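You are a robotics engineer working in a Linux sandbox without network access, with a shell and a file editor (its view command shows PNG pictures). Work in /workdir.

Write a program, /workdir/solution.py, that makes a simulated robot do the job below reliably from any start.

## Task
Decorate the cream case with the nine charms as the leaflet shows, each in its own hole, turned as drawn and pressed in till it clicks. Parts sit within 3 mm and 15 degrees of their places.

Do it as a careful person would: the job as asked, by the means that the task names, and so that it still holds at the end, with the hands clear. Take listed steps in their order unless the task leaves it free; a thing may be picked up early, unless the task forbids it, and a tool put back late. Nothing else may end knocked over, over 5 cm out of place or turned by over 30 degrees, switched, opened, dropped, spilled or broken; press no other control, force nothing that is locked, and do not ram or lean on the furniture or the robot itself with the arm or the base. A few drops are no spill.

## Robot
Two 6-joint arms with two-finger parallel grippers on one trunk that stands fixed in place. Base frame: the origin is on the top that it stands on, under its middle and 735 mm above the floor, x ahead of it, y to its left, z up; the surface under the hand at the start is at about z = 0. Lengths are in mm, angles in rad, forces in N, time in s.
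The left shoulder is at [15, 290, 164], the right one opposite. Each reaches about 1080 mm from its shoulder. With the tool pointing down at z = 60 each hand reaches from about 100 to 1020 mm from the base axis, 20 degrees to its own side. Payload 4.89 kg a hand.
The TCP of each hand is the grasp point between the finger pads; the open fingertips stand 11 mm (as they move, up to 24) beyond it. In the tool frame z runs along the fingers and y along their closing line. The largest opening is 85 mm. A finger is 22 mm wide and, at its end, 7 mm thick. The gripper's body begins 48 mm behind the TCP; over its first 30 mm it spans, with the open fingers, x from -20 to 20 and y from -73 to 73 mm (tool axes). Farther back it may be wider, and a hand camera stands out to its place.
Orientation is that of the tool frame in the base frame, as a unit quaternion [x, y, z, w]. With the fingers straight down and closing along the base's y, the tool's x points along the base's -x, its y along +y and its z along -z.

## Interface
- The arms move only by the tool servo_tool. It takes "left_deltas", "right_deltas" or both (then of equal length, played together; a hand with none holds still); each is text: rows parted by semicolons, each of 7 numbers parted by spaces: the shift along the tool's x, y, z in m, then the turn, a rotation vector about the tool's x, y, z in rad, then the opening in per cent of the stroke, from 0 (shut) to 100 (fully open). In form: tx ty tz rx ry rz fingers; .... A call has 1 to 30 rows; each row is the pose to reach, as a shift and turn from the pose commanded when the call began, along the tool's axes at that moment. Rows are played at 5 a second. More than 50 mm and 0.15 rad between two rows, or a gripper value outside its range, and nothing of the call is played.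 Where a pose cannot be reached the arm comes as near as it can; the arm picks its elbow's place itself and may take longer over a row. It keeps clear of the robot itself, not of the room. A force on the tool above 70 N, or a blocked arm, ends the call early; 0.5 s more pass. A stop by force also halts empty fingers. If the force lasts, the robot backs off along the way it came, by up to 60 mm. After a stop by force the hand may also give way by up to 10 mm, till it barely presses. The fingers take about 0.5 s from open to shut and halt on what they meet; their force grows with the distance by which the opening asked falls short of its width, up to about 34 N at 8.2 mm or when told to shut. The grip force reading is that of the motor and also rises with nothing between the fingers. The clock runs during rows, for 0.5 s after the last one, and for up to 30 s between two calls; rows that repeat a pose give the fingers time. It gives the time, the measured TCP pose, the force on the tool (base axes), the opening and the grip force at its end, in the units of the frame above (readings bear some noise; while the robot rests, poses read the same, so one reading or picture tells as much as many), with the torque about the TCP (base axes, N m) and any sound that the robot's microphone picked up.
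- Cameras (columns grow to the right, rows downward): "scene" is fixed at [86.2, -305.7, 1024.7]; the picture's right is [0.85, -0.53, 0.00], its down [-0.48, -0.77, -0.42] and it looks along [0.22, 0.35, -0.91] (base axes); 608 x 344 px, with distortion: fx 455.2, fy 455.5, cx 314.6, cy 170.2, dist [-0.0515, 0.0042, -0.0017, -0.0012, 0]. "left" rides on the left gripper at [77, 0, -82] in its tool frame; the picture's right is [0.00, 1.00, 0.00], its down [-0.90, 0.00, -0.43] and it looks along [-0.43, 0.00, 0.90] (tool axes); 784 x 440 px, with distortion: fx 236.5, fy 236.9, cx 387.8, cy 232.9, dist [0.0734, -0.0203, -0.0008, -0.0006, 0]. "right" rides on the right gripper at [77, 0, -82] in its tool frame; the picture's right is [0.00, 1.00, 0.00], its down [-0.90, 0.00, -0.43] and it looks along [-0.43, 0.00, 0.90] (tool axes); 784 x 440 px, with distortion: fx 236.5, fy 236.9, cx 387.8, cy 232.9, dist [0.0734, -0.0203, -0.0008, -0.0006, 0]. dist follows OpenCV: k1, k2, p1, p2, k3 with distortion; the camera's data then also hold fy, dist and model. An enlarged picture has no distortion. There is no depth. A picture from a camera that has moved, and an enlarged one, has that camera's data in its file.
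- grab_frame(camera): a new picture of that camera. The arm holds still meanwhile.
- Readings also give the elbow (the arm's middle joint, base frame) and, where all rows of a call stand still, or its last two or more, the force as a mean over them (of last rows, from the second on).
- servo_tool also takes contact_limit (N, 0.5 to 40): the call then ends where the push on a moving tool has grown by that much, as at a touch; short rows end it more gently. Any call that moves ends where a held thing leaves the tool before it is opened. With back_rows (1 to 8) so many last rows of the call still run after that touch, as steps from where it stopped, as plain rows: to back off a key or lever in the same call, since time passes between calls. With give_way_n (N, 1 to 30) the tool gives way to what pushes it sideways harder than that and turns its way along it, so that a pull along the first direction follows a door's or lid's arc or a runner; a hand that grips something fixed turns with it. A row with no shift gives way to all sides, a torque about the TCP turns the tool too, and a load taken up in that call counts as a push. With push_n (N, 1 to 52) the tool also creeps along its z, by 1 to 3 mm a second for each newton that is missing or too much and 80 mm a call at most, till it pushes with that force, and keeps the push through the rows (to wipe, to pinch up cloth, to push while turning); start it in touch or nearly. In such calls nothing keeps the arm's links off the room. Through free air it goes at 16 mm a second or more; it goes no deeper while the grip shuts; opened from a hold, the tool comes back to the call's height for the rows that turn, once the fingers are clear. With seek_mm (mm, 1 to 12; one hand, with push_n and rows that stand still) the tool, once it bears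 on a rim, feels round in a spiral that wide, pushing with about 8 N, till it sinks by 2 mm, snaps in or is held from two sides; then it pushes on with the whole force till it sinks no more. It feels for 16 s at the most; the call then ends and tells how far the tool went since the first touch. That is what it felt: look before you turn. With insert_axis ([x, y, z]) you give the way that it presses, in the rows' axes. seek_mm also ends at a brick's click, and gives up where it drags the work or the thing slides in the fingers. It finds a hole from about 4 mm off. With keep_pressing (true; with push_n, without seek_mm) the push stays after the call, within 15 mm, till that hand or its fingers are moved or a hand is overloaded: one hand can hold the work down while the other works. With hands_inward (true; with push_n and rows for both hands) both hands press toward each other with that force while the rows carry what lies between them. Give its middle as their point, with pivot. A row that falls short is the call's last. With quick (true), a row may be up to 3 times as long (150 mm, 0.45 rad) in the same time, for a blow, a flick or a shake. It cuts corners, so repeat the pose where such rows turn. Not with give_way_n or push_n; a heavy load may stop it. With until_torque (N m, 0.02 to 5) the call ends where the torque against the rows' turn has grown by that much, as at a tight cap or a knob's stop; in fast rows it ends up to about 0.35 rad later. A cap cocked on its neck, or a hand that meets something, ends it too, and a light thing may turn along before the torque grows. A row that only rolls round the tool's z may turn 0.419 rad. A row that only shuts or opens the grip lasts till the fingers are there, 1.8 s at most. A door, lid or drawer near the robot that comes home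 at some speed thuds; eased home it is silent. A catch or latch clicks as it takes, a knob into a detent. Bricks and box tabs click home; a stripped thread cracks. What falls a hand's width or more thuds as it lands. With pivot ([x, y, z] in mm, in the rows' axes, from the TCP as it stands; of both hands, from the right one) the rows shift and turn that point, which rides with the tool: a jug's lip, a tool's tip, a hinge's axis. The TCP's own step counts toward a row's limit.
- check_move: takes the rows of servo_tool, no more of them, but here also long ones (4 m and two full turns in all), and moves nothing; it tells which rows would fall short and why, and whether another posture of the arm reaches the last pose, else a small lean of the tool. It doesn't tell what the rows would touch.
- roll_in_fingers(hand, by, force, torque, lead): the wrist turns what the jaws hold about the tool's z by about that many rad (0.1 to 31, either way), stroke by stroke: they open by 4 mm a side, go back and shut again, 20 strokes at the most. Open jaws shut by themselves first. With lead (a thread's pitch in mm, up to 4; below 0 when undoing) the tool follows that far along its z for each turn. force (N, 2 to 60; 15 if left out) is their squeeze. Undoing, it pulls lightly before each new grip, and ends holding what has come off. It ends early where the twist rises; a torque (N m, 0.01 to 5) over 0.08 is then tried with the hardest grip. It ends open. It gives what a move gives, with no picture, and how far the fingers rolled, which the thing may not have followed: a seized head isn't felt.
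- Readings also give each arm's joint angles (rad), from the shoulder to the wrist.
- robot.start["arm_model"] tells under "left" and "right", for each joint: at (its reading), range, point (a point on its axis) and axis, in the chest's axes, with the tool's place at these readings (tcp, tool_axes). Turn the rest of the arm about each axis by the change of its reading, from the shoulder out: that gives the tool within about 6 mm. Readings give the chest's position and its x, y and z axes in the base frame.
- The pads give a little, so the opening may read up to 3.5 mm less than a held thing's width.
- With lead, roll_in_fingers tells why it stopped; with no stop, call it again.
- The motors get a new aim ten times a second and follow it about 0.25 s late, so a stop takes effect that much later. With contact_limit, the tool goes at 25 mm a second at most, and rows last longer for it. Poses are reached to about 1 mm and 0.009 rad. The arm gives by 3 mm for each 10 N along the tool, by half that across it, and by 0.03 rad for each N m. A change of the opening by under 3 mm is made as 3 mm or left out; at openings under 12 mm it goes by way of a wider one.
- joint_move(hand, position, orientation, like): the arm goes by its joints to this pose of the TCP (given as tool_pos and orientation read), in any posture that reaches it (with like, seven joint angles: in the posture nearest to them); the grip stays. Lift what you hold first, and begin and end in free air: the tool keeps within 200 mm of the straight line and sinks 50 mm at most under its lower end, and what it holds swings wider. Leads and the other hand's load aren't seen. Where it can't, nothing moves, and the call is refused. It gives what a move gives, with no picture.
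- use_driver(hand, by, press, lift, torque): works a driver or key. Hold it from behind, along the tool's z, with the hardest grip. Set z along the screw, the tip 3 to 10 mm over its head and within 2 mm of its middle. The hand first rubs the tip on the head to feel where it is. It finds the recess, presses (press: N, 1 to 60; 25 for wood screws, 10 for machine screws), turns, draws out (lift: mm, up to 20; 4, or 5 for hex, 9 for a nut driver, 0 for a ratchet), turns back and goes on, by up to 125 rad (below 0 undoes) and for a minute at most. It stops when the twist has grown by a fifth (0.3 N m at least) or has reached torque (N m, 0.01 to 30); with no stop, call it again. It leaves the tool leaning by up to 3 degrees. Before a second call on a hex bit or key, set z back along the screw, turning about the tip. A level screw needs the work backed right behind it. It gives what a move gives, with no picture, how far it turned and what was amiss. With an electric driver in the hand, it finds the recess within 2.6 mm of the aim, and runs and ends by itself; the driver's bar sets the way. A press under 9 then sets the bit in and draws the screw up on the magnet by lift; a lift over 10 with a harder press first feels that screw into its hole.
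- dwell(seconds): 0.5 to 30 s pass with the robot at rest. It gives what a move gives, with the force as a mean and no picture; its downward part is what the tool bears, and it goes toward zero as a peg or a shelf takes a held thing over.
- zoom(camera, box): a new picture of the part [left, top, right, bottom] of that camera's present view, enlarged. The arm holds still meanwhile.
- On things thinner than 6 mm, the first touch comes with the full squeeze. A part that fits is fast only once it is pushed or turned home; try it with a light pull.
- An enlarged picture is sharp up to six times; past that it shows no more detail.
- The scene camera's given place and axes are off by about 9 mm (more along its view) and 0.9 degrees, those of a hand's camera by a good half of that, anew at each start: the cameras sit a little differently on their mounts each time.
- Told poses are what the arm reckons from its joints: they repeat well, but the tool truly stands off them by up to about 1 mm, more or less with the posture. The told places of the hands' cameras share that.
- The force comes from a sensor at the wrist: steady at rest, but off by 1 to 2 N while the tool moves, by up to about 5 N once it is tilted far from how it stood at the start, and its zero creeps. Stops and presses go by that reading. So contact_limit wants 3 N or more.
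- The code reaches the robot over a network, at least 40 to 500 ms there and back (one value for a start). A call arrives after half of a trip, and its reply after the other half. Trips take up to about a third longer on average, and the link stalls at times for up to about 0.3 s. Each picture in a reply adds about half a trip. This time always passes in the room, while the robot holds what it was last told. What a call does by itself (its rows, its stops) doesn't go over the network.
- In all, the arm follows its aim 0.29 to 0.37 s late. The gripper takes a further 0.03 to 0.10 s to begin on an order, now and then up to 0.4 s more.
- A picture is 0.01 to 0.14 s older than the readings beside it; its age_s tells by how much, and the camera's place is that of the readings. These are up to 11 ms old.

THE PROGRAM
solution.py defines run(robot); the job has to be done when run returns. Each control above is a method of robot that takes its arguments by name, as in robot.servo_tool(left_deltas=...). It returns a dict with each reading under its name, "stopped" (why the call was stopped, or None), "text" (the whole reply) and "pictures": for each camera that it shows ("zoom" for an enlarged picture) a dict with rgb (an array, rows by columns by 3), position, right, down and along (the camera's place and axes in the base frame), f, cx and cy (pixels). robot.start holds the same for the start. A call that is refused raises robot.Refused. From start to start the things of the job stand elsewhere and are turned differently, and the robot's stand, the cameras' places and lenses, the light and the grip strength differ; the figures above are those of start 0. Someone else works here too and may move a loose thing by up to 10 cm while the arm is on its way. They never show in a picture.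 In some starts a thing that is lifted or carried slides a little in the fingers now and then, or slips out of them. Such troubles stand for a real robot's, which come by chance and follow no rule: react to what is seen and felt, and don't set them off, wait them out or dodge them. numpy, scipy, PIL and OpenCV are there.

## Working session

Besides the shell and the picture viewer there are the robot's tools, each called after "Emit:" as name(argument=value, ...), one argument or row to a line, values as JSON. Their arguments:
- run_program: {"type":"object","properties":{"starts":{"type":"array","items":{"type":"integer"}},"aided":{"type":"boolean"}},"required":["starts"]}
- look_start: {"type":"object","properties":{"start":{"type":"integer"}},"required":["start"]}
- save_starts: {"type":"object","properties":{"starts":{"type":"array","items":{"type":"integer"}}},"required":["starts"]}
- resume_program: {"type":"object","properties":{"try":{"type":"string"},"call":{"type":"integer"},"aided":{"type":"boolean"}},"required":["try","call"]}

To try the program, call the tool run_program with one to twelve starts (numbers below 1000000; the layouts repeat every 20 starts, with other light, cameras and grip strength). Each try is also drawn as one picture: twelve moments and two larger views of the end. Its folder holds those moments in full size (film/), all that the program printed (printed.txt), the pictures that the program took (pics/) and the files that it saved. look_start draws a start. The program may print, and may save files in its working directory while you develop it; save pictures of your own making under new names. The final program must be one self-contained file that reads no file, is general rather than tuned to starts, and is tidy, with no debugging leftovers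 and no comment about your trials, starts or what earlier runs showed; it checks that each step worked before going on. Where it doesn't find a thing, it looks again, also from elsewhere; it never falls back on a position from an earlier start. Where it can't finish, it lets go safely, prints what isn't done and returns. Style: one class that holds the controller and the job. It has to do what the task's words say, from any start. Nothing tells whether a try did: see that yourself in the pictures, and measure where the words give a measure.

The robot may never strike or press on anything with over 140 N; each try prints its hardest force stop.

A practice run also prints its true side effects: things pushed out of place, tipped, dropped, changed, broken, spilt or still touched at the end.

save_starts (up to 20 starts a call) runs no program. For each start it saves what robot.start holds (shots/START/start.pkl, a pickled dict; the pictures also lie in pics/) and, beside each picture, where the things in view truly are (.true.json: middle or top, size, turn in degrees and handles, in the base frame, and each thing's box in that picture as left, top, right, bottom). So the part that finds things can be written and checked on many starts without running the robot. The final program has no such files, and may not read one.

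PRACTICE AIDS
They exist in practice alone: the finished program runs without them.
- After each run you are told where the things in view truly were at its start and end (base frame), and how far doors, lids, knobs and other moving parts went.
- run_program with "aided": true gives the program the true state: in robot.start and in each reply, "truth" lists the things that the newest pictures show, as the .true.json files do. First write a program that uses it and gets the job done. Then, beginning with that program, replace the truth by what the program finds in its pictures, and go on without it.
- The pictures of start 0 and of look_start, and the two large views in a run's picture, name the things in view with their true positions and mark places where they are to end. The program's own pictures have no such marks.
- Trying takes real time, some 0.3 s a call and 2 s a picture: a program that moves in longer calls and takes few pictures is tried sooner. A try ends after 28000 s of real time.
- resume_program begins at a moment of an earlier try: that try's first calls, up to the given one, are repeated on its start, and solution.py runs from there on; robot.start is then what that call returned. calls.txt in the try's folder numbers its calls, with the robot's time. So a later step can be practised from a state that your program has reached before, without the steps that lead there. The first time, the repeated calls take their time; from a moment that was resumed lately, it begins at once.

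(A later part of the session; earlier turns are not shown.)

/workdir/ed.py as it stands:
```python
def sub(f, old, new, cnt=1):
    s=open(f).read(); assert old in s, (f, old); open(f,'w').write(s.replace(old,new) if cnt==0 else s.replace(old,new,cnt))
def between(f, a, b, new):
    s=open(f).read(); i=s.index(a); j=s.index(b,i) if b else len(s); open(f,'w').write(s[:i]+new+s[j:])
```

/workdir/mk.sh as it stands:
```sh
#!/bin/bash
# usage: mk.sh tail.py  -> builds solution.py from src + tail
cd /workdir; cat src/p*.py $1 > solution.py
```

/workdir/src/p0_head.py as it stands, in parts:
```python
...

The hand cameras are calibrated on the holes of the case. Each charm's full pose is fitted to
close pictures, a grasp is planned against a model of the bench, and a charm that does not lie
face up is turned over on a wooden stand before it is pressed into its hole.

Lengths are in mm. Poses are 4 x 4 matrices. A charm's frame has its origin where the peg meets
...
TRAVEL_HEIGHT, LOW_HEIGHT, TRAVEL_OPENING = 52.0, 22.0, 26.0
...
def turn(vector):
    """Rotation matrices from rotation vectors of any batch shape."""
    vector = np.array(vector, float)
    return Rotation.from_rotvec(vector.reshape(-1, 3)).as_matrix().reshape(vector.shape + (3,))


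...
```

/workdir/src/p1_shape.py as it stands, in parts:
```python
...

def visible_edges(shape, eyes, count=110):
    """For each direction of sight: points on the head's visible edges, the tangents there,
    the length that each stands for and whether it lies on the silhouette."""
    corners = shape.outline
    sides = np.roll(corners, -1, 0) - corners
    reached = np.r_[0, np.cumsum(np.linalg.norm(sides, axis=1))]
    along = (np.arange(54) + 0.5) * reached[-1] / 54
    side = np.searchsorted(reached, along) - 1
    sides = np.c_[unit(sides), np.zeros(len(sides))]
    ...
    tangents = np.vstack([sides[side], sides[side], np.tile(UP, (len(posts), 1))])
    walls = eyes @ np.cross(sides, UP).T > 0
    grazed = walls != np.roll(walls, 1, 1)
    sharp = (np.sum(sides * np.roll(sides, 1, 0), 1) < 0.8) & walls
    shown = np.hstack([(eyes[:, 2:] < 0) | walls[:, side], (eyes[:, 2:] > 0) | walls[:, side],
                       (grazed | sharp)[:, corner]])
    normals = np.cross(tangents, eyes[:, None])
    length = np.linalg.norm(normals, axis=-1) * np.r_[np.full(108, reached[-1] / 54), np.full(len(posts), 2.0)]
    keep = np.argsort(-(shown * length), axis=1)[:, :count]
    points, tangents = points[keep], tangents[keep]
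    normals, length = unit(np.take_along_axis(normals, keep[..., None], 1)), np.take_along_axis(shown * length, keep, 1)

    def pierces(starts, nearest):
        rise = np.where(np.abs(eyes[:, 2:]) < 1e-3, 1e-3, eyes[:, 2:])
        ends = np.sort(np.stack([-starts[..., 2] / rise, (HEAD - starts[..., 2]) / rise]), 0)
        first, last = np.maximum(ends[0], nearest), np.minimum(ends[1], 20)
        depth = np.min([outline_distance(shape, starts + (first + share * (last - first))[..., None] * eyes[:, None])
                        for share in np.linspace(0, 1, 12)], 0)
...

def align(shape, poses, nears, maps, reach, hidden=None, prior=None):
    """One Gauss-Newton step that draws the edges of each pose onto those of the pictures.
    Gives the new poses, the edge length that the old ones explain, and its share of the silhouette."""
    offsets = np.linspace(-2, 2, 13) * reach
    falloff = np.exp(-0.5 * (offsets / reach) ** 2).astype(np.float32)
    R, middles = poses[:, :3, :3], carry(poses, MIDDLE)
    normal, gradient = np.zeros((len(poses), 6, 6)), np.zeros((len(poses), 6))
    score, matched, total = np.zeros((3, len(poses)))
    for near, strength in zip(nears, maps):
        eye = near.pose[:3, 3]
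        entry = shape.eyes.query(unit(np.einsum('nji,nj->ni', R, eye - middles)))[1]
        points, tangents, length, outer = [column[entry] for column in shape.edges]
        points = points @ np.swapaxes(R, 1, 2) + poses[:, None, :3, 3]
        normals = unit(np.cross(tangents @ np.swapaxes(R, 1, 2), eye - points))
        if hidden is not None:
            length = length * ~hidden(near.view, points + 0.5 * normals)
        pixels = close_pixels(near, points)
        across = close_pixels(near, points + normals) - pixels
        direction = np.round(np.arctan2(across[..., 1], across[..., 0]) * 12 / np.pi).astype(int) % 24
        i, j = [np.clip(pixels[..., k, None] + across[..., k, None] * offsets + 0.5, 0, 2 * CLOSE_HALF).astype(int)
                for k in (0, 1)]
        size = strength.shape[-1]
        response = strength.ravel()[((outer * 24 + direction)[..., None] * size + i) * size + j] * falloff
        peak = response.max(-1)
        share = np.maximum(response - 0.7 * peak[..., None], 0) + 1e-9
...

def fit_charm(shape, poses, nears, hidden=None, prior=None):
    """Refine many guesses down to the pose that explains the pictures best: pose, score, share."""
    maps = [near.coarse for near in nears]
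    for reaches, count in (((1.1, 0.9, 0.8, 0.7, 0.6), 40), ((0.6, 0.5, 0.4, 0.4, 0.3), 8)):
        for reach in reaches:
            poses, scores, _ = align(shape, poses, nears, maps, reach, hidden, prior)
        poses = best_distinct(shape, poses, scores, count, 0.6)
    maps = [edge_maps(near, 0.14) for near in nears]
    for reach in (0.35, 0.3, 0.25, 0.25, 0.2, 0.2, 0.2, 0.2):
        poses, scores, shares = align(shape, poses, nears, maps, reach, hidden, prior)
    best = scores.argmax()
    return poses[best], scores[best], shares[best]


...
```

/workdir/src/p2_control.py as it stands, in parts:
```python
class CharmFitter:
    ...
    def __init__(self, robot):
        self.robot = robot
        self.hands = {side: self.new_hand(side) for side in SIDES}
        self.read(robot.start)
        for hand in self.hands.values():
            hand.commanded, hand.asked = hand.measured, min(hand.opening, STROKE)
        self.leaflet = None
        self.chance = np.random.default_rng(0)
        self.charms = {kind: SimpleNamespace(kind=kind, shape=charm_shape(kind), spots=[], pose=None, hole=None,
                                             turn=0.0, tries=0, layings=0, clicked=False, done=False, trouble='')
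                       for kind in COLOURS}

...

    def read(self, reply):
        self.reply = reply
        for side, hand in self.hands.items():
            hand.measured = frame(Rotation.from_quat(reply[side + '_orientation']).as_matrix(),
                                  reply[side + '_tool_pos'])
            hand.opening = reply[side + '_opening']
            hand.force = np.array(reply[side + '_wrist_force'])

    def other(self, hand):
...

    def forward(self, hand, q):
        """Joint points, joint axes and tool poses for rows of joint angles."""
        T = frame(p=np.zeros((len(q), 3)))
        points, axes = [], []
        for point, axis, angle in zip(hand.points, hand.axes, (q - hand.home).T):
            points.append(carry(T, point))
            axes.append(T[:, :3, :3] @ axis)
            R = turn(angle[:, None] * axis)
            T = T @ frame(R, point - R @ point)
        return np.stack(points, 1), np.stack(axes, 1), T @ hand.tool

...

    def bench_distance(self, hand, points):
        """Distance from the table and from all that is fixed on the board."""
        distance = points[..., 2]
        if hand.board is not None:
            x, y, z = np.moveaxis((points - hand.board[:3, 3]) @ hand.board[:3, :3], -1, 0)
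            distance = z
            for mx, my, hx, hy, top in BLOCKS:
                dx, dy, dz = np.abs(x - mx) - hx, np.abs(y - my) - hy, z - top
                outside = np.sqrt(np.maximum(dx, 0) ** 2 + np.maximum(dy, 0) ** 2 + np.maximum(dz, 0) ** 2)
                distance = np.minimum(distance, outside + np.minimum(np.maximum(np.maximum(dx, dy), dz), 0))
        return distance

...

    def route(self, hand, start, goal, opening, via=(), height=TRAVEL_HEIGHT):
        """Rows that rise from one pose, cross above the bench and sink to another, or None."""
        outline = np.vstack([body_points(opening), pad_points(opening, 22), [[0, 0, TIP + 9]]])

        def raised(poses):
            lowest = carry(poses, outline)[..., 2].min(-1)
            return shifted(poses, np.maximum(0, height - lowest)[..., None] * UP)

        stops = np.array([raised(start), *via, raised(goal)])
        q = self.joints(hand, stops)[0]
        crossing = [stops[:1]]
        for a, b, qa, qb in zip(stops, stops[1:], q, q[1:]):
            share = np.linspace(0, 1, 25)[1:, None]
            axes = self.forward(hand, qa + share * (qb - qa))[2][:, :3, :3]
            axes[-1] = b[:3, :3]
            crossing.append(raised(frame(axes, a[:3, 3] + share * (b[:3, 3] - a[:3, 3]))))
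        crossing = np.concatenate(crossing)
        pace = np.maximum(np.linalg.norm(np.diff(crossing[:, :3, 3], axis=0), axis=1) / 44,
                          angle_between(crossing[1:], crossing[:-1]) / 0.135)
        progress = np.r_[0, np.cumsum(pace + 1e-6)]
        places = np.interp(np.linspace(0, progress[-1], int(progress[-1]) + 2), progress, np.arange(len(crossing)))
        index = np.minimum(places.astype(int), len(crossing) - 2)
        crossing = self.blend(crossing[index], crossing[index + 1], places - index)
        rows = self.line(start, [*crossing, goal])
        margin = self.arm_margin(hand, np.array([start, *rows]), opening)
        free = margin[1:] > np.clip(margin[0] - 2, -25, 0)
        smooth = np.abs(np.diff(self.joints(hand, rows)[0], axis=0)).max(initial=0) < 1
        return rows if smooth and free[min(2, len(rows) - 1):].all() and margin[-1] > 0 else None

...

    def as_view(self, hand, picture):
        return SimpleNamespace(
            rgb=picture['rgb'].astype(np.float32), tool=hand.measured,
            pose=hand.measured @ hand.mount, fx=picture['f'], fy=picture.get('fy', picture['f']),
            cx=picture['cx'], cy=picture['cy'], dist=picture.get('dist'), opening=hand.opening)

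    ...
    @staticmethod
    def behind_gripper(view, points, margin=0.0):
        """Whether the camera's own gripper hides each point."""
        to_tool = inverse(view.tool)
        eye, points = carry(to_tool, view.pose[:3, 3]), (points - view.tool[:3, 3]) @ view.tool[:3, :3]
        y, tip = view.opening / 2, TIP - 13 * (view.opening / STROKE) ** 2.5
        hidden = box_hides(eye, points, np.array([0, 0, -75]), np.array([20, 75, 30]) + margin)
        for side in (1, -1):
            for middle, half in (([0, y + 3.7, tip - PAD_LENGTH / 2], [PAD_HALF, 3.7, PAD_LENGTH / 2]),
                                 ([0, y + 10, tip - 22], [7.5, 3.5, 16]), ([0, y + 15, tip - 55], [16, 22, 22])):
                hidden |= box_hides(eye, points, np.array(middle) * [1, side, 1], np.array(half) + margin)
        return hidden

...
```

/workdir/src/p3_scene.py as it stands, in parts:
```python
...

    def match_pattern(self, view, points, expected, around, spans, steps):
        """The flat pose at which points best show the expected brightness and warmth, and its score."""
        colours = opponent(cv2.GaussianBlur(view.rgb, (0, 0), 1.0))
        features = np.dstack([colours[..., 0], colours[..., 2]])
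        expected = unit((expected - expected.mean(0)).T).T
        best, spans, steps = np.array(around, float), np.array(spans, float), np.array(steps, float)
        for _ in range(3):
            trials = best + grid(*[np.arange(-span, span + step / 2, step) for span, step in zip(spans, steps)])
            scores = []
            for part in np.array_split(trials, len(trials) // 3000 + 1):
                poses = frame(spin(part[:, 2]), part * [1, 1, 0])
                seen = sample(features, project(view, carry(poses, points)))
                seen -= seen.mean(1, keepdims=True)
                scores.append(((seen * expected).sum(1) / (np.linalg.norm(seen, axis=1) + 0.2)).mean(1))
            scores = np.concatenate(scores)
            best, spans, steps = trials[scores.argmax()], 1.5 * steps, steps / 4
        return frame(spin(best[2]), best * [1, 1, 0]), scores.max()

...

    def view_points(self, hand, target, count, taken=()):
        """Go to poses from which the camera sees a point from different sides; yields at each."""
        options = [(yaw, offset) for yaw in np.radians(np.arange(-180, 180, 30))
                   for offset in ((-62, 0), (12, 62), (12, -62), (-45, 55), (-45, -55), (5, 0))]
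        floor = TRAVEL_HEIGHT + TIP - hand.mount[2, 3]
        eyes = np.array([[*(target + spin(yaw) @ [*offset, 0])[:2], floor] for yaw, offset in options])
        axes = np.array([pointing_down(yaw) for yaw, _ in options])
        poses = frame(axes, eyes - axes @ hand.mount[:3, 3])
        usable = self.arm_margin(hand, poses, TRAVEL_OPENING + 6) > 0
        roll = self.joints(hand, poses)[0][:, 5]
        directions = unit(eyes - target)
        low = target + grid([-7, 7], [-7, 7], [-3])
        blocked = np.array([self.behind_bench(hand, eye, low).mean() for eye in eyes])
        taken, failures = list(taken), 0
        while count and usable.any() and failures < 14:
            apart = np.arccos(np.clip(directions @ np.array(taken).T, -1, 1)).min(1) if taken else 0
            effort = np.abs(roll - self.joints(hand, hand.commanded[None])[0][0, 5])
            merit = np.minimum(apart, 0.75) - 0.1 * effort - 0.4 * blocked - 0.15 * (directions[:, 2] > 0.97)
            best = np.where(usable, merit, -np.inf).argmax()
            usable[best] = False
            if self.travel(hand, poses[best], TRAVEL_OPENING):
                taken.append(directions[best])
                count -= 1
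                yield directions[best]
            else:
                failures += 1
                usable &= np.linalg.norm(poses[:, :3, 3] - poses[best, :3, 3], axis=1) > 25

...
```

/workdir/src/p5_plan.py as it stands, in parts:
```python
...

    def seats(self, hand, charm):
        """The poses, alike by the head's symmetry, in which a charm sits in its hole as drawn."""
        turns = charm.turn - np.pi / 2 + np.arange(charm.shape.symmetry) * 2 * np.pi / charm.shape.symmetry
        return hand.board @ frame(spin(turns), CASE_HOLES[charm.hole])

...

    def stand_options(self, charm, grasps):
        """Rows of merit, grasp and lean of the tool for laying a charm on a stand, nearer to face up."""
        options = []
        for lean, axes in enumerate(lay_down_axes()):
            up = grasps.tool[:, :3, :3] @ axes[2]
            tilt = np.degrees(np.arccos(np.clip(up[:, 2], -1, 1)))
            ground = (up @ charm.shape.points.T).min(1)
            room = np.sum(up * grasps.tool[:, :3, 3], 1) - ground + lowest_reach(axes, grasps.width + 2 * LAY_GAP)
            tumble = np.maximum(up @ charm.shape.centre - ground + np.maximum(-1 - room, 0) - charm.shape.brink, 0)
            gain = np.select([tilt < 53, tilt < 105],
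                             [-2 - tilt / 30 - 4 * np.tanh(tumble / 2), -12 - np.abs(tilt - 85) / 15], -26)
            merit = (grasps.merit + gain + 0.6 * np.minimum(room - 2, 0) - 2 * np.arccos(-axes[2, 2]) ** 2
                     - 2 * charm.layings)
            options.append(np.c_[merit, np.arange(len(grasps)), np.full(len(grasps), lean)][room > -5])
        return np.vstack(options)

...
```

```bash
cd /workdir; cat src/p6_job.py; cat dev_job.py; cat lg.py
```

```text
    # ---------------------------------------------------------------- handling

    @staticmethod
    def holds(hand):
        return hand.asked == 0 and hand.opening > 5

    def set_opening(self, hand, opening):
        """Small changes of the opening are not exact, so go by way of a wider one."""
        if abs(hand.opening - opening) < 4:
            self.grip(hand, opening + 9)
        self.grip(hand, opening)

    def lift(self, hand, height):
        return self.play(hand, self.line(hand.commanded, [shifted(hand.commanded, height * UP)], 10))

    def approach(self, charm):
        """Bring a hand over a charm for the best grasp that leads on: gives the hand and its plan."""
        for gap, least in PICK_ROOM:
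            for hand in self.hands_for(charm, charm.spots[0]):
                grasps = self.pickings(hand, charm, gap, least)
                for grasp, target, final in islice(self.placings(hand, charm, grasps, 0.8), 10):
                    self.park(self.other(hand))
                    tool = hand.board @ charm.pose @ grasp.tool
                    above, over = tool @ frame(p=-APPROACH * UP), shifted(target, HOVER * UP)
                    onward = next(self.routes(hand, shifted(tool, APPROACH * UP), over, grasp.width), None)
                    if (onward is not None and self.travel(hand, above, TRAVEL_OPENING)
                            and self.in_reach(hand, np.array([tool, *onward, target]), grasp.width)):
                        return hand, SimpleNamespace(grasp=grasp, gap=gap, target=target, final=final)
        self.drag(charm)
        raise Trouble('no grasp of it is in reach')

    def drag(self, charm):
        """Draw a charm that cannot be gripped where it lies into the open, with the shut fingertips on it."""
        hands = self.hands_for(charm, charm.spots[0])
        for way, hand in product(self.ways_out(hands[0], charm)[:4], hands):
            for tool in self.drag_poses(hand, charm, way)[:6]:
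                self.park(self.other(hand))
                if self.travel(hand, shifted(tool, HOVER * UP), 0):
                    self.slide(hand, tool, 1.5, contact_limit=3)
                    self.slide(hand, shifted(hand.commanded, way - UP), 3, pressing=True)
                    charm.spots, charm.pose = [charm.spots[0] + 0.7 * way @ hand.board[:3, :3]], None
                    self.lift(hand, APPROACH)
                    return

    def take(self, hand, charm, grasp, gap):
        """Grip a charm from above it and lift it; gives its pose in the tool frame."""
        self.set_opening(hand, grasp.width + 2 * gap)
        expected = hand.board @ charm.pose
        seen, charm.pose = self.glance(hand, charm, expected), None
        if seen is None or np.abs(carry(seen - expected, MIDDLE)).max() > 2.5 or angle_between(seen, expected) > 0.25:
            raise Trouble('it has moved')
        pose = shifted(expected, carry(seen - expected, MIDDLE))
        tool = pose @ grasp.tool
        self.slide(hand, tool @ frame(p=-13 * UP))
        if not self.slide(hand, tool, 4, contact_limit=5):
            short = np.linalg.norm((hand.measured - tool)[:3, 3])
            self.slide(hand, hand.commanded @ frame(p=-(0.6 if short < 1.5 else APPROACH) * UP))
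            if short >= 1.5:
                raise Trouble('the fingers met something on their way to it')
        inside = inverse(hand.measured) @ pose
        self.grip(hand, grasp.width - 1.5)
        self.grip(hand, 0)
        if abs(hand.opening - grasp.width) > 3:
            self.release(hand, grasp.width + 2 * gap)
            raise Trouble('the fingers did not close on it as they should')
        self.lift(hand, APPROACH)
        across = carry(inside, charm.shape.points)[:, 1]
        return shifted(inside, [0, -(across.max() + across.min()) / 2, 0])

    def look_in_hand(self, hand, charm, inside):
        """The held charm's pose in the tool frame as a picture shows it now."""
        if not self.holds(hand):
            raise Trouble('it slipped out of the fingers')
        pose = self.glance(hand, charm, hand.measured @ inside)
        if pose is None:
            raise Trouble('it is not to be seen between the fingers')
        return inverse(hand.measured) @ pose

    def carry_to(self, hand, pose):
        """Take a held charm to a tool pose; tells whether there was a way."""
        move = self.slide if self.is_near(hand, pose) else self.travel
        arrived = self.holds(hand) and move(hand, pose)
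        if not self.holds(hand):
            raise Trouble('it slipped out of the fingers')
        return arrived

    @staticmethod
    def is_near(hand, pose):
        return np.linalg.norm((pose - hand.measured)[:3, 3]) < 12 and angle_between(pose, hand.measured) < 0.35

    def unload(self, hand):
        self.slide(hand, shifted(hand.commanded, ((hand.measured - hand.commanded)[2, 3] + 0.2) * UP), pressing=True)

    def insert(self, hand, charm, tool):
        """Lower the held charm's peg into its hole, feeling for it if need be; tells whether it is in."""
        self.slide(hand, shifted(tool, (PEG + 2.5) * UP), 5, contact_limit=6)
        self.slide(hand, shifted(tool, -UP), 1.5, pressing=True, contact_limit=8)
        height = (hand.measured - tool)[2, 3]
        entered = height < PEG / 2
        if not entered and height < PEG + 3:
            self.play(hand, [hand.commanded] * 2, pressing=True, push_n=9, seek_mm=3.5,
                      insert_axis=(-tool[2, :3]).tolist())
            hand.commanded = hand.measured
            entered = 'it sank' in self.reply['text']
        charm.clicked = 'snap' in self.heard
        self.unload(hand)
        return entered or charm.clicked

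    def release(self, hand, opening):
        self.grip(hand, opening)
        self.slide(hand, hand.commanded @ frame(p=-APPROACH * UP), 7)

    def lay_down(self, hand, charm, tool):
        if self.slide(hand, shifted(tool, 4 * UP), 6, contact_limit=4):
            self.slide(hand, shifted(tool, -2.5 * UP), 1.5, contact_limit=3)
        self.unload(hand)
        spots = carry(hand.board, STAND_SPOTS)
        charm.spots = [STAND_SPOTS[np.linalg.norm(spots - carry(tool, TIP * UP), axis=1).argmin()] + 7 * UP]
        charm.layings += 1
        self.release(hand, hand.opening + 2 * LAY_GAP)

    def put_in(self, hand, charm, inside):
        """Set a held charm into its hole, or lay it on a stand if it is not held well for that."""
        swivels = np.array([0, 0.05, -0.05, 0.1, -0.1])  # the hole rights a charm that is a little cocked
        for _ in range(5):
            inside = self.look_in_hand(hand, charm, inside)
            holds = frame(turn(swivels[:, None] * [0, 1, 0]) @ inside[:3, :3], inside[:3, 3])
            grasps = grasp_table(inverse(holds), hand.opening, -15 * np.abs(swivels))
            for _, tool, final in self.placings(hand, charm, grasps, -0.5):
                over = shifted(tool, HOVER * UP)
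                looked_there = self.is_near(hand, over)
                if self.carry_to(hand, over):
                    break
            else:
                raise Trouble('there is no way to put it down as it is held')
            if not final:
                return self.lay_down(hand, charm, tool)
            if looked_there:
                if self.insert(hand, charm, tool):
                    self.release(hand, hand.opening + 2 * RELEASE_GAP)
                    return self.inspect(hand, charm)
                self.lift(hand, HOVER - PEG)
        raise Trouble('its peg does not find the hole')

    def move(self, charm):
        """Take a charm to its hole, or to a stand where it will lie better for that."""
        hand, plan = self.approach(charm)
        inside = self.take(hand, charm, plan.grasp, plan.gap)
        if self.holds(hand):
            charm.spots = []
        if not self.carry_to(hand, shifted(plan.target, HOVER * UP)):
            raise Trouble('there is no way to carry it')
        if plan.final:
            self.put_in(hand, charm, inside)
        else:
            self.lay_down(hand, charm, plan.target)

    def put_aside(self, hand, charm):
        """Lay a held charm on a stand by touch alone, however it sits in the fingers."""
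        self.lift(hand, APPROACH)
        for spot in sorted(self.free_spots(hand, charm), key=lambda p: -hand.sign * p[1]):
            tool = frame(pointing_down(), spot + (TIP + 1) * UP)
            if self.holds(hand) and self.travel(hand, shifted(tool, 24 * UP)):
                self.lay_down(hand, charm, tool)

    def press(self, charm):
        """Press on the face of a charm that stands in its hole with the shut fingers, until it clicks."""
        for hand in self.nearest_hands():
            self.park(self.other(hand))
            face = carry(self.seats(hand, charm)[0], HEAD * UP)
            yaw = np.arctan2(-hand.commanded[0, 1], hand.commanded[1, 1])
            for tool in frame(pointing_down(np.array([yaw, 0, -hand.sign]), np.zeros(3)), face + TIP * UP):
                if self.travel(hand, shifted(tool, HOVER * UP)):
                    self.grip(hand, 0)
                    self.slide(hand, tool, 3, contact_limit=5)
                    if (hand.measured - tool)[2, 3] < PEG - 1:
                        for force in (20, 32):
                            if not charm.clicked:
                                self.slide(hand, shifted(tool, -force * GIVE * UP), 2, pressing=True)
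                                charm.clicked = 'snap' in self.heard or force > 30
                    self.lift(hand, APPROACH + 12)
                    self.grip(hand, TRAVEL_OPENING)
                    return self.inspect(hand, charm)
        raise Trouble('it cannot be reached to press it')

    def inspect(self, hand, charm):
        """Note a charm's pose from a new picture of its hole."""
        seat = self.seats(hand, charm)[0]
        pose = self.glance(hand, charm, seat)
        charm.pose = None if pose is None else inverse(hand.board) @ pose
        charm.spots = [CASE_HOLES[charm.hole] + MIDDLE]

    @staticmethod
    def misfit(charm):
        """How far from its seat a charm was last seen, and by how much it was turned from it."""
        if charm.pose is None:
            return np.inf, np.inf
        drawn = frame(spin(charm.turn - np.pi / 2), CASE_HOLES[charm.hole])
        error = inverse(drawn) @ nearest_twin(charm.shape, charm.pose, drawn)
        twist = rotation_vector(error[:3, :3]) * [0.6, 0.6, 1]
        return np.linalg.norm(carry(error, MIDDLE) - MIDDLE), np.abs(twist).max()

    def is_seated(self, charm):
        """Whether a charm is in its hole as drawn; stricter before the click, while it can be set anew."""
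        distance, angle = self.misfit(charm)
        return distance < 2.8 and angle < (0.24 if charm.clicked else 0.14)

    # ---------------------------------------------------------------- the job

    def prepare(self):
        left, right = self.hands['left'], self.hands['right']
        self.rise()
        self.park(right)
        self.find_board(left)
        self.find_leaflet(left)
        self.calibrate(left)
        self.find_leaflet(left)
        self.read_leaflet(left)
        self.survey(left)
        self.calibrate(right)
        self.survey(right)
        self.list_spots()

    def attempt(self, charm):
        """Bring a charm one move nearer to sitting in its hole, and note whether it does."""
        try:
            if charm.trouble:
                self.find_leaflet(self.nearest_hands()[0])
            charm.trouble = ''
            self.locate(charm)
            charm.clicked &= self.misfit(charm)[0] < 6
            if not self.is_seated(charm):
                if charm.clicked:
                    raise Trouble('it is fast in its hole but not turned as drawn')
                self.move(charm)
            if self.is_seated(charm) and not charm.clicked:
                self.press(charm)
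            charm.done = charm.clicked and self.is_seated(charm)
        except (Trouble, self.robot.Refused) as trouble:
            charm.trouble = str(trouble)
            for hand in self.hands.values():
                if self.holds(hand):
                    self.put_aside(hand, charm)
        charm.tries += 1

    def decorate(self):
        """Do the leaflet's steps in their order, a row of three charms in each."""
        order = sorted(self.charms.values(), key=lambda each: (each.hole // 3, -each.hole))
        for step in (order[:3], order[3:6], order[6:]):
            while not all(charm.done for charm in step):
                charm = min((each for each in step if not each.done), key=lambda each: each.tries // 6)
                if charm.tries >= MOST_TRIES:
                    raise Trouble(f'the {charm.kind} charm cannot be put in: {charm.trouble}')
                self.attempt(charm)

    def review(self):
        """Look at the finished case once more; a charm that does not show in its seat is not done."""
        for hand in self.nearest_hands():
            self.park(self.other(hand))
            if self.travel(hand, frame(pointing_down(0, 0.1), carry(hand.board, [40, 0, 85])), STROKE):
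                for charm in self.charms.values():
                    self.inspect(hand, charm)
                    charm.done = self.is_seated(charm)
                return

    def withdraw(self):
        for hand in self.nearest_hands():
            self.park(hand)

    def work(self):
        for stages in ((self.prepare, self.decorate, self.review, self.decorate), (self.withdraw,)):
            try:
                for stage in stages:
                    stage()
            except (Trouble, self.robot.Refused) as trouble:
                print(f'Stopped: {trouble}.')
        missing = [charm.kind for charm in self.charms.values() if not charm.done]
        print(f'Not pressed in: {", ".join(missing)}.' if missing else 'All nine charms are pressed in.')

import pickle, time, traceback
def _err(shape, pose, t):
    lo, hi = shape.outline.min(0), shape.outline.max(0); best = None
    for k in range(shape.symmetry):
        Q = pose @ frame(spin(k * 2 * np.pi / shape.symmetry)); c = carry(Q, [*((lo + hi) / 2), 2.0])
        dy = (np.degrees(np.arctan2(Q[1, 0], Q[0, 0])) - t['yaw'] + 180) % 360 - 180
        e = np.linalg.norm(c - t['centre']) + abs(dy) / 20
        if best is None or e < best[0]: best = (e, c - t['centre'], np.degrees(np.arccos(np.clip(Q[2, 2], -1, 1))) - t.get('tilt', 0), dy)
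    return f'err {best[1].round(1)} tilt {best[2]:.1f} yaw {best[3]:.1f}'
class Spy:
    def __init__(self, robot): self._r = robot; self.n = 0; self.T = {}; self.t = 0
    def __getattr__(self, k):
        f = getattr(self._r, k)
        if k in ('start', 'Refused'): return f
        def call(**a):
            self.n += 1; r = self.last = f(**a); self.t = r.get('time_s', self.t)
            for t in r.get('truth') or []: self.T[t['name']] = t
            return r
        return call
class Dev(CharmFitter):
    def log(self, *a): print(f'[{self.robot.n} {self.robot.t:.0f}s]', *a)
    def err(self, charm, pose):
        for name, t in self.robot.T.items():
            if name.endswith(charm.kind + ' charm'): return _err(charm.shape, pose, t)
        return ''
    def play(self, hand, rows, *a, **k):
        ok = super().play(hand, rows, *a, **k); self.snaps = getattr(self, 'snaps', 0) + ('snap' in self.heard)
        if not ok or self.heard not in ('', 'heard: snap'):
            why = self.reply['stopped'] or ' '.join(l for l in self.reply['text'].splitlines() if not l.startswith(('left', 'right', 'chest', 'time')))
            if 'seek_mm' in k: self.log('  SEEK', self.heard[7:], '' if 'it sank' in self.reply['text'] else ' '.join(l for l in self.reply['text'].splitlines() if not l.startswith(('left', 'right', 'chest', 'time')))[:250]); return ok
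            self.log('   play', ok, k, 'to go', (np.array(rows)[-1, :3, 3] - hand.measured[:3, 3]).round(1), 'F', hand.force, 'op', hand.opening, self.heard, why.replace('stopped in ', '').replace('the force on the tool changed by as much as was asked', 'CONTACT').split('; the comm')[0][:300])
        return ok
    def in_reach(self, hand, rows, opening):
        ok = super().in_reach(hand, rows, opening)
        if not ok: self.C.append(dict(n=self.robot.n, side=hand.side, start=hand.commanded, rows=rows, other=self.other(hand).commanded, opening=opening, text=self.robot.last['text']))
        return ok
    def examine(self, charm, spot):
        ok = super().examine(charm, spot); h = self.hands_for(charm, spot)[0]
        self.log(' examine', charm.kind, np.round(spot), ok, *([f'tilt {np.degrees(np.arccos(charm.pose[2,2])):.0f}', self.err(charm, h.board @ charm.pose)] if ok else []))
        return ok
    def survey(self, hand):
        super().survey(hand); self.log(' survey', hand.side, len(hand.views))
    def zoom(self, hand, p, r):
        self.view = super().zoom(hand, p, r); return self.view
    def glance(self, hand, charm, expected):
        pose = super().glance(hand, charm, expected)
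        d = dict(vars(self.view)); d['rgb'] = self.view.rgb.round().astype(np.uint8)
        self.G.append(dict(n=self.robot.n, kind=charm.kind, view=d, expected=expected, pose=pose, board=hand.board, holds=self.holds(hand),
                           truth=[t for n, t in self.robot.T.items() if n.endswith(charm.kind + ' charm')]))
        if pose is None: self.log('  glance NONE; expected', self.err(charm, expected))
        else: self.log('  glance', 'held' if self.holds(hand) else 'free', 'shift', ((carry(pose, MIDDLE) - carry(expected, MIDDLE)) @ hand.measured[:3, :3]).round(1), f'turn {np.degrees(angle_between(pose, expected)):.1f}', self.err(charm, pose))
        return pose
    def approach(self, charm):
        hand, p = super().approach(charm)
        g = p.grasp; tool = hand.board @ charm.pose @ g.tool
        base = charm.shape.grasps.merit[np.abs(charm.shape.grasps.tool - g.tool).sum((1, 2)).argmin()]
        to = 'HOLE' if p.final else f'st{np.degrees(np.arccos((p.target @ inverse(g.tool))[2, 2].clip(-1, 1))):.0f}'
        self.log(' approach', hand.side, to, f'gap {p.gap} w {g.width:.1f} grip {base:.1f} lean {np.degrees(np.arccos(-tool[2,2])):.0f} slant {np.degrees(np.arccos(-g.tool[2,2].clip(-1, 1))):.0f} room {self.clearance(hand, charm, tool[None], np.array([g.width]), p.gap)[0]:.1f}')
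        return hand, p
    def drag(self, charm):
        a = charm.spots[0]; self.log('  DRAG from', np.round(a)); super().drag(charm); self.log('  TO', np.round(charm.spots[0]))
    def find_leaflet(self, hand):
        super().find_leaflet(hand); t = self.robot.T.get('charm case leaflet')
        if t and hand.mount is not MOUNT:
            e = carry(inverse(self.leaflet), t['centre'])[:2] - [98, 0]; self.log(' LEAFLET' if np.abs(e).max() > 9 else ' leaflet', hand.side, e.round(1))
    def take(self, hand, *a):
        r = super().take(hand, *a); self.log('  took', hand.opening); return r
    def insert(self, hand, charm, tool):
        r = super().insert(hand, charm, tool); self.log('  enter', r, (hand.measured - tool)[:3, 3].round(1), hand.force); return r
    def review(self):
        self.log('ATTEMPT', 'review', 0); super().review(); bad = [c.kind for c in self.charms.values() if not c.done]
        self.log('RESULT', 'review', not bad, *bad)
    def lay_down(self, hand, charm, tool):
        self.log('  lay'); self.laying = tool; super().lay_down(hand, charm, tool); self.laying = None
    def release(self, hand, opening):
        if getattr(self, 'laying', None) is not None: self.log('  DOWN', round((hand.measured - self.laying)[2, 3], 1), hand.force)
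        super().release(hand, opening)
    def press(self, charm):
        self.snaps = 0; a = self.misfit(charm); super().press(charm); b = self.misfit(charm); self.log('  press' if self.snaps else '  NOSNAP', f'{a[0]:.1f} {np.degrees(a[1]):.0f} -> {b[0]:.1f} {np.degrees(b[1]):.0f}')
    def attempt(self, charm):
        self.log('ATTEMPT', charm.kind, charm.tries); super().attempt(charm)
        self.log('RESULT', charm.kind, charm.done, charm.trouble)
def run(robot):
    import sys; sys.stdout = open('log.txt', 'w', buffering=1); np.set_printoptions(suppress=True)
    c = Dev(Spy(robot)); c.G = []; c.C = []
    try: c.work()
    except Exception: traceback.print_exc(file=sys.stdout)
    finally:
        T = c.robot.T; case = T.get('steel case form') or T.get('cream charm case'); F = []
        for k, ch in c.charms.items():
            t = [t for n, t in T.items() if n.endswith(k + ' charm')]
            if t and case:
                p = 360 / ch.shape.symmetry; F.append(f"{k[:2]}{(t[0]['yaw'] + 90 + p / 2) % p - p / 2:.0f}" + ('' if abs(t[0]['centre'][2] - 34) < 0.4 else f"Z{t[0]['centre'][2]}"))
        c.log('END', *F, 'done', sum(ch.done for ch in c.charms.values()), 'tries', sum(ch.tries for ch in c.charms.values()), 'cpu', round(time.process_time()))
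        pickle.dump(c.C, open('checks.pkl', 'wb')); pickle.dump(c.G, open('glances.pkl', 'wb'))
# compact log view: one line per attempt
import sys,re
def show(folder, all_=False):
    out=[]; cur=None
    for l in open(folder+'/log.txt'):
        l=l.rstrip(); m=re.match(r'\[(\d+) (\d+)s\] +(.*)',l)
        if not m: out.append((True,l)); continue
        n,t,s=m.groups()
        if s.startswith('ATTEMPT'): cur=[f'{n} {s[8:]}:']; odd=False; n0=int(n)
        elif s.startswith('END'): out.append((True,s))
        elif cur is None: 
            if not s.startswith('survey'): out.append((True,n+' '+s[:200]))
        elif s.startswith('RESULT'):
            r=s.split(' ',2)[2].strip(); 
            if int(n)-n0>110: odd=True; cur.append(f'CALLS {int(n)-n0}')
            out.append((odd or (r not in('True','False')) or (r=='False' and 'HOLE' in ' '.join(cur)),' '.join(cur)+' => '+r)); cur=None
        elif s.startswith('examine'):
            if 'True' in s: cur.append(re.search(r'tilt \d+',s).group().replace('tilt ','t') if s.split()[1]==cur[0].split()[1] else 'nb')
            else: cur.append('NOTFOUND'); odd=True
        elif s.startswith('survey'): cur.append('S')
        elif s.startswith('approach'):
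            w=s.split(); cur.append(f'{w[1][0]} {w[2]} w{w[6]} g{w[8]} l{w[10]} s{w[12]} r{w[14]}'+('' if w[4]=='2.4' else ' gap'+w[4]))
            if w[4]!='2.4': odd=True
        elif s.startswith('glance NONE'): cur.append('GNONE'); odd=True
        elif s.startswith('glance held'):
            sh=[float(x) for x in re.search(r'shift \[(.*?)\]',s).group(1).split()]; tn=float(re.search(r'turn ([\d.]+)',s).group(1)); d=sum(x*x for x in sh)**.5
            if d>1.5 or tn>10: cur.append(f'SLID({d:.1f},{tn:.0f})'); odd=True
        elif s.startswith('enter False'): cur.append('MISS'); odd=True
        elif s.startswith('push False'): cur.append('NOCLICK'); odd=True
        elif s.startswith('lay'):
            if 'HOLE' in ' '.join(cur): cur.append('LAY'); odd=True
        elif s.startswith('play'):
            if 'held thing left' in s and float(re.search(r'op ([\d.]+)',s).group(1))>5: continue
            if 'CONTACT' in s and ("limit': 8" in s or "limit': 3" in s or ("limit': 5" in s and 'op 0.0' in s)): continue
            cur.append('['+n+' '+re.sub(r' +',' ',s[5:])[:170]+']'); odd=True
        elif s[:3].isupper(): cur.append(s[:280]); odd=odd or (s.strip()!='SEEK' and not s.startswith('DOWN'))
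    print('==',folder); 
    for o,s in out:
        if o or all_: print(s)
a=[x for x in sys.argv[1:] if x!='-a']
for f in a: show(f,'-a' in sys.argv)
```

```bash
cd /workdir; cp -r src src_bak_$(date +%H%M); cat > e.py <<'EOF'
from ed import *
sub('src/p0_head.py', '''The hand cameras are calibrated on the holes of the case. Each charm's full pose is fitted to
close pictures, a grasp is planned against a model of the bench, and a charm that does not lie
face up is turned over on a wooden stand before it is pressed into its hole.
''', '''The hand cameras are calibrated on the holes of the case, and the leaflet is read for each
charm's hole and turn. A charm's full pose is fitted to close pictures and a grasp is planned
against a model of the bench. One that lies the wrong way up is turned over on a wooden stand,
and one that lies in a corner is first drawn into the open. It is then set into its hole, checked
in a picture and pressed with the shut fingers until it clicks.
''')
sub('src/p3_scene.py', 'def view_points(self, hand, target, count, taken=()):', 'def view_points(self, hand, target, count):')
sub('src/p3_scene.py', 'taken, failures = list(taken), 0', 'taken, failures = [], 0')
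sub('src/p3_scene.py', 'while count and usable.any() and failures < 14:', 'while len(taken) < count and usable.any() and failures < 14:')
sub('src/p3_scene.py', '''                count -= 1
                yield directions[best]
''', '''                yield
''')
sub('src/p2_control.py', '''        self.leaflet = None
''', '''        self.leaflet, self.heard = None, ''
''')
EOF
PYTHONPATH=. python e.py
printf '\n\ndef run(robot):\n    CharmFitter(robot).work()\n' > final_tail.py
./mk.sh final_tail.py
cat > scan.py <<'EOF'
import ast,re,collections
src=open('solution.py').read(); t=ast.parse(src)
words=collections.Counter(re.findall(r'[A-Za-z_]\w*',src))
names=set()
for n in t.body:
    if isinstance(n,(ast.Import,ast.ImportFrom)): names|={a.asname or a.name for a in n.names}
    if isinstance(n,ast.Assign):
        for x in ast.walk(n):
            if isinstance(x,ast.Name) and isinstance(x.ctx,ast.Store): names.add(x.id)
for n in ast.walk(t):
    if isinstance(n,(ast.FunctionDef,ast.ClassDef)): names.add(n.name)
print('unused', [n for n in names if words[n]<2])
for f in ast.walk(t):
    if isinstance(f,ast.FunctionDef):
        loads={x.id for x in ast.walk(f) if isinstance(x,ast.Name) and isinstance(x.ctx,ast.Load)}
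        stores={x.id for x in ast.walk(f) if isinstance(x,ast.Name) and isinstance(x.ctx,ast.Store)}|{a.arg for a in f.args.args}
        u=[s for s in stores-loads if s!='_']
        if u: print(f.name,u)
attrs=collections.Counter()
for x in ast.walk(t):
    if isinstance(x,ast.Attribute) and isinstance(x.ctx,ast.Load): attrs[x.attr]+=1
for x in ast.walk(t):
    if isinstance(x,ast.Attribute) and isinstance(x.ctx,ast.Store) and not attrs[x.attr]: print('attr never read',x.attr)
    if isinstance(x,ast.Call) and getattr(x.func,'id','')=='SimpleNamespace':
        for k in x.keywords:
            if not attrs[k.arg]: print('field never read',k.arg)
# default params never overridden
calls=collections.defaultdict(list)
for x in ast.walk(t):
    if isinstance(x,ast.Call): calls[getattr(x.func,'id',getattr(x.func,'attr',''))].append(x)
for f in ast.walk(t):
    if isinstance(f,ast.FunctionDef) and f.args.defaults:
        args=[a.arg for a in f.args.args if a.arg!='self']
        for a in args[-len(f.args.defaults):]:
            i=args.index(a); used=[len(c.args)>i or any(k.arg in(a,None) for k in c.keywords) or any(isinstance(z,ast.Starred) for z in c.args) for c in calls[f.name]]
            if not any(used): print('default never overridden',f.name,a)
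            if all(used): print('default never used',f.name,a)
print('long lines',[(i+1,len(l)) for i,l in enumerate(src.splitlines()) if len(l)>120], len(src.splitlines()))
print([w for w in ('truth','open(','pickle','print') if w in src])
EOF
python scan.py; python -m pyflakes solution.py 2>&1 | head
```

```text
unused ['__init__', 'run']
forward ['self']
bench_distance ['self']
as_view ['self']
match_pattern ['self']
seats ['self']
stand_options ['self']
attr never read force
default never overridden visible_edges count
default never used align hidden
default never used align prior
default never used fit_charm hidden
default never used route via
default never used route height
default never used behind_gripper margin
long lines [] 1657
['print']
python3.13: No module named pyflakes
```

```bash
cd /workdir; cat > e.py <<'EOF'
from ed import *
p1,p2,p3,p5='src/p1_shape.py','src/p2_control.py','src/p3_scene.py','src/p5_plan.py'
sub(p2,"""            hand.force = np.array(reply[side + '_wrist_force'])
""","")
sub('dev_job.py',"""    def log(self, *a):""","""    def read(self, reply):
        super().read(reply)
        for side, hand in self.hands.items(): hand.force = np.array(reply[side + '_wrist_force'])
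    def log(self, *a):""")
sub(p2,"    def forward(self, hand, q):","    @staticmethod\n    def forward(hand, q):")
sub(p2,"    def bench_distance(self, hand, points):","    @staticmethod\n    def bench_distance(hand, points):")
sub(p2,"    def as_view(self, hand, picture):","    @staticmethod\n    def as_view(hand, picture):")
sub(p3,"    def match_pattern(self, view, points,","    @staticmethod\n    def match_pattern(view, points,")
sub(p5,"    def seats(self, hand, charm):","    @staticmethod\n    def seats(hand, charm):")
sub(p5,"    def stand_options(self, charm, grasps):","    @staticmethod\n    def stand_options(charm, grasps):")
sub(p1,"def visible_edges(shape, eyes, count=110):","def visible_edges(shape, eyes):")
sub(p1,"axis=1)[:, :count]\n","axis=1)[:, :110]\n")
sub(p1,"reach, hidden=None, prior=None):","reach, hidden, prior):")
sub(p1,"""        if hidden is not None:
            length = length * ~hidden(near.view, points + 0.5 * normals)
""","""        length = length * ~hidden(near.view, points + 0.5 * normals)
""")
sub(p1,"nears, hidden=None, prior=None):","nears, hidden, prior=None):")
sub(p2,"opening, via=(), height=TRAVEL_HEIGHT):","opening, via, height):")
sub(p2,"def behind_gripper(view, points, margin=0.0):","def behind_gripper(view, points, margin):")
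EOF
PYTHONPATH=. python e.py; ./mk.sh final_tail.py; python scan.py; python -c "import solution"
```

```text
unused ['__init__', 'run']
long lines [] 1661
['print']
```

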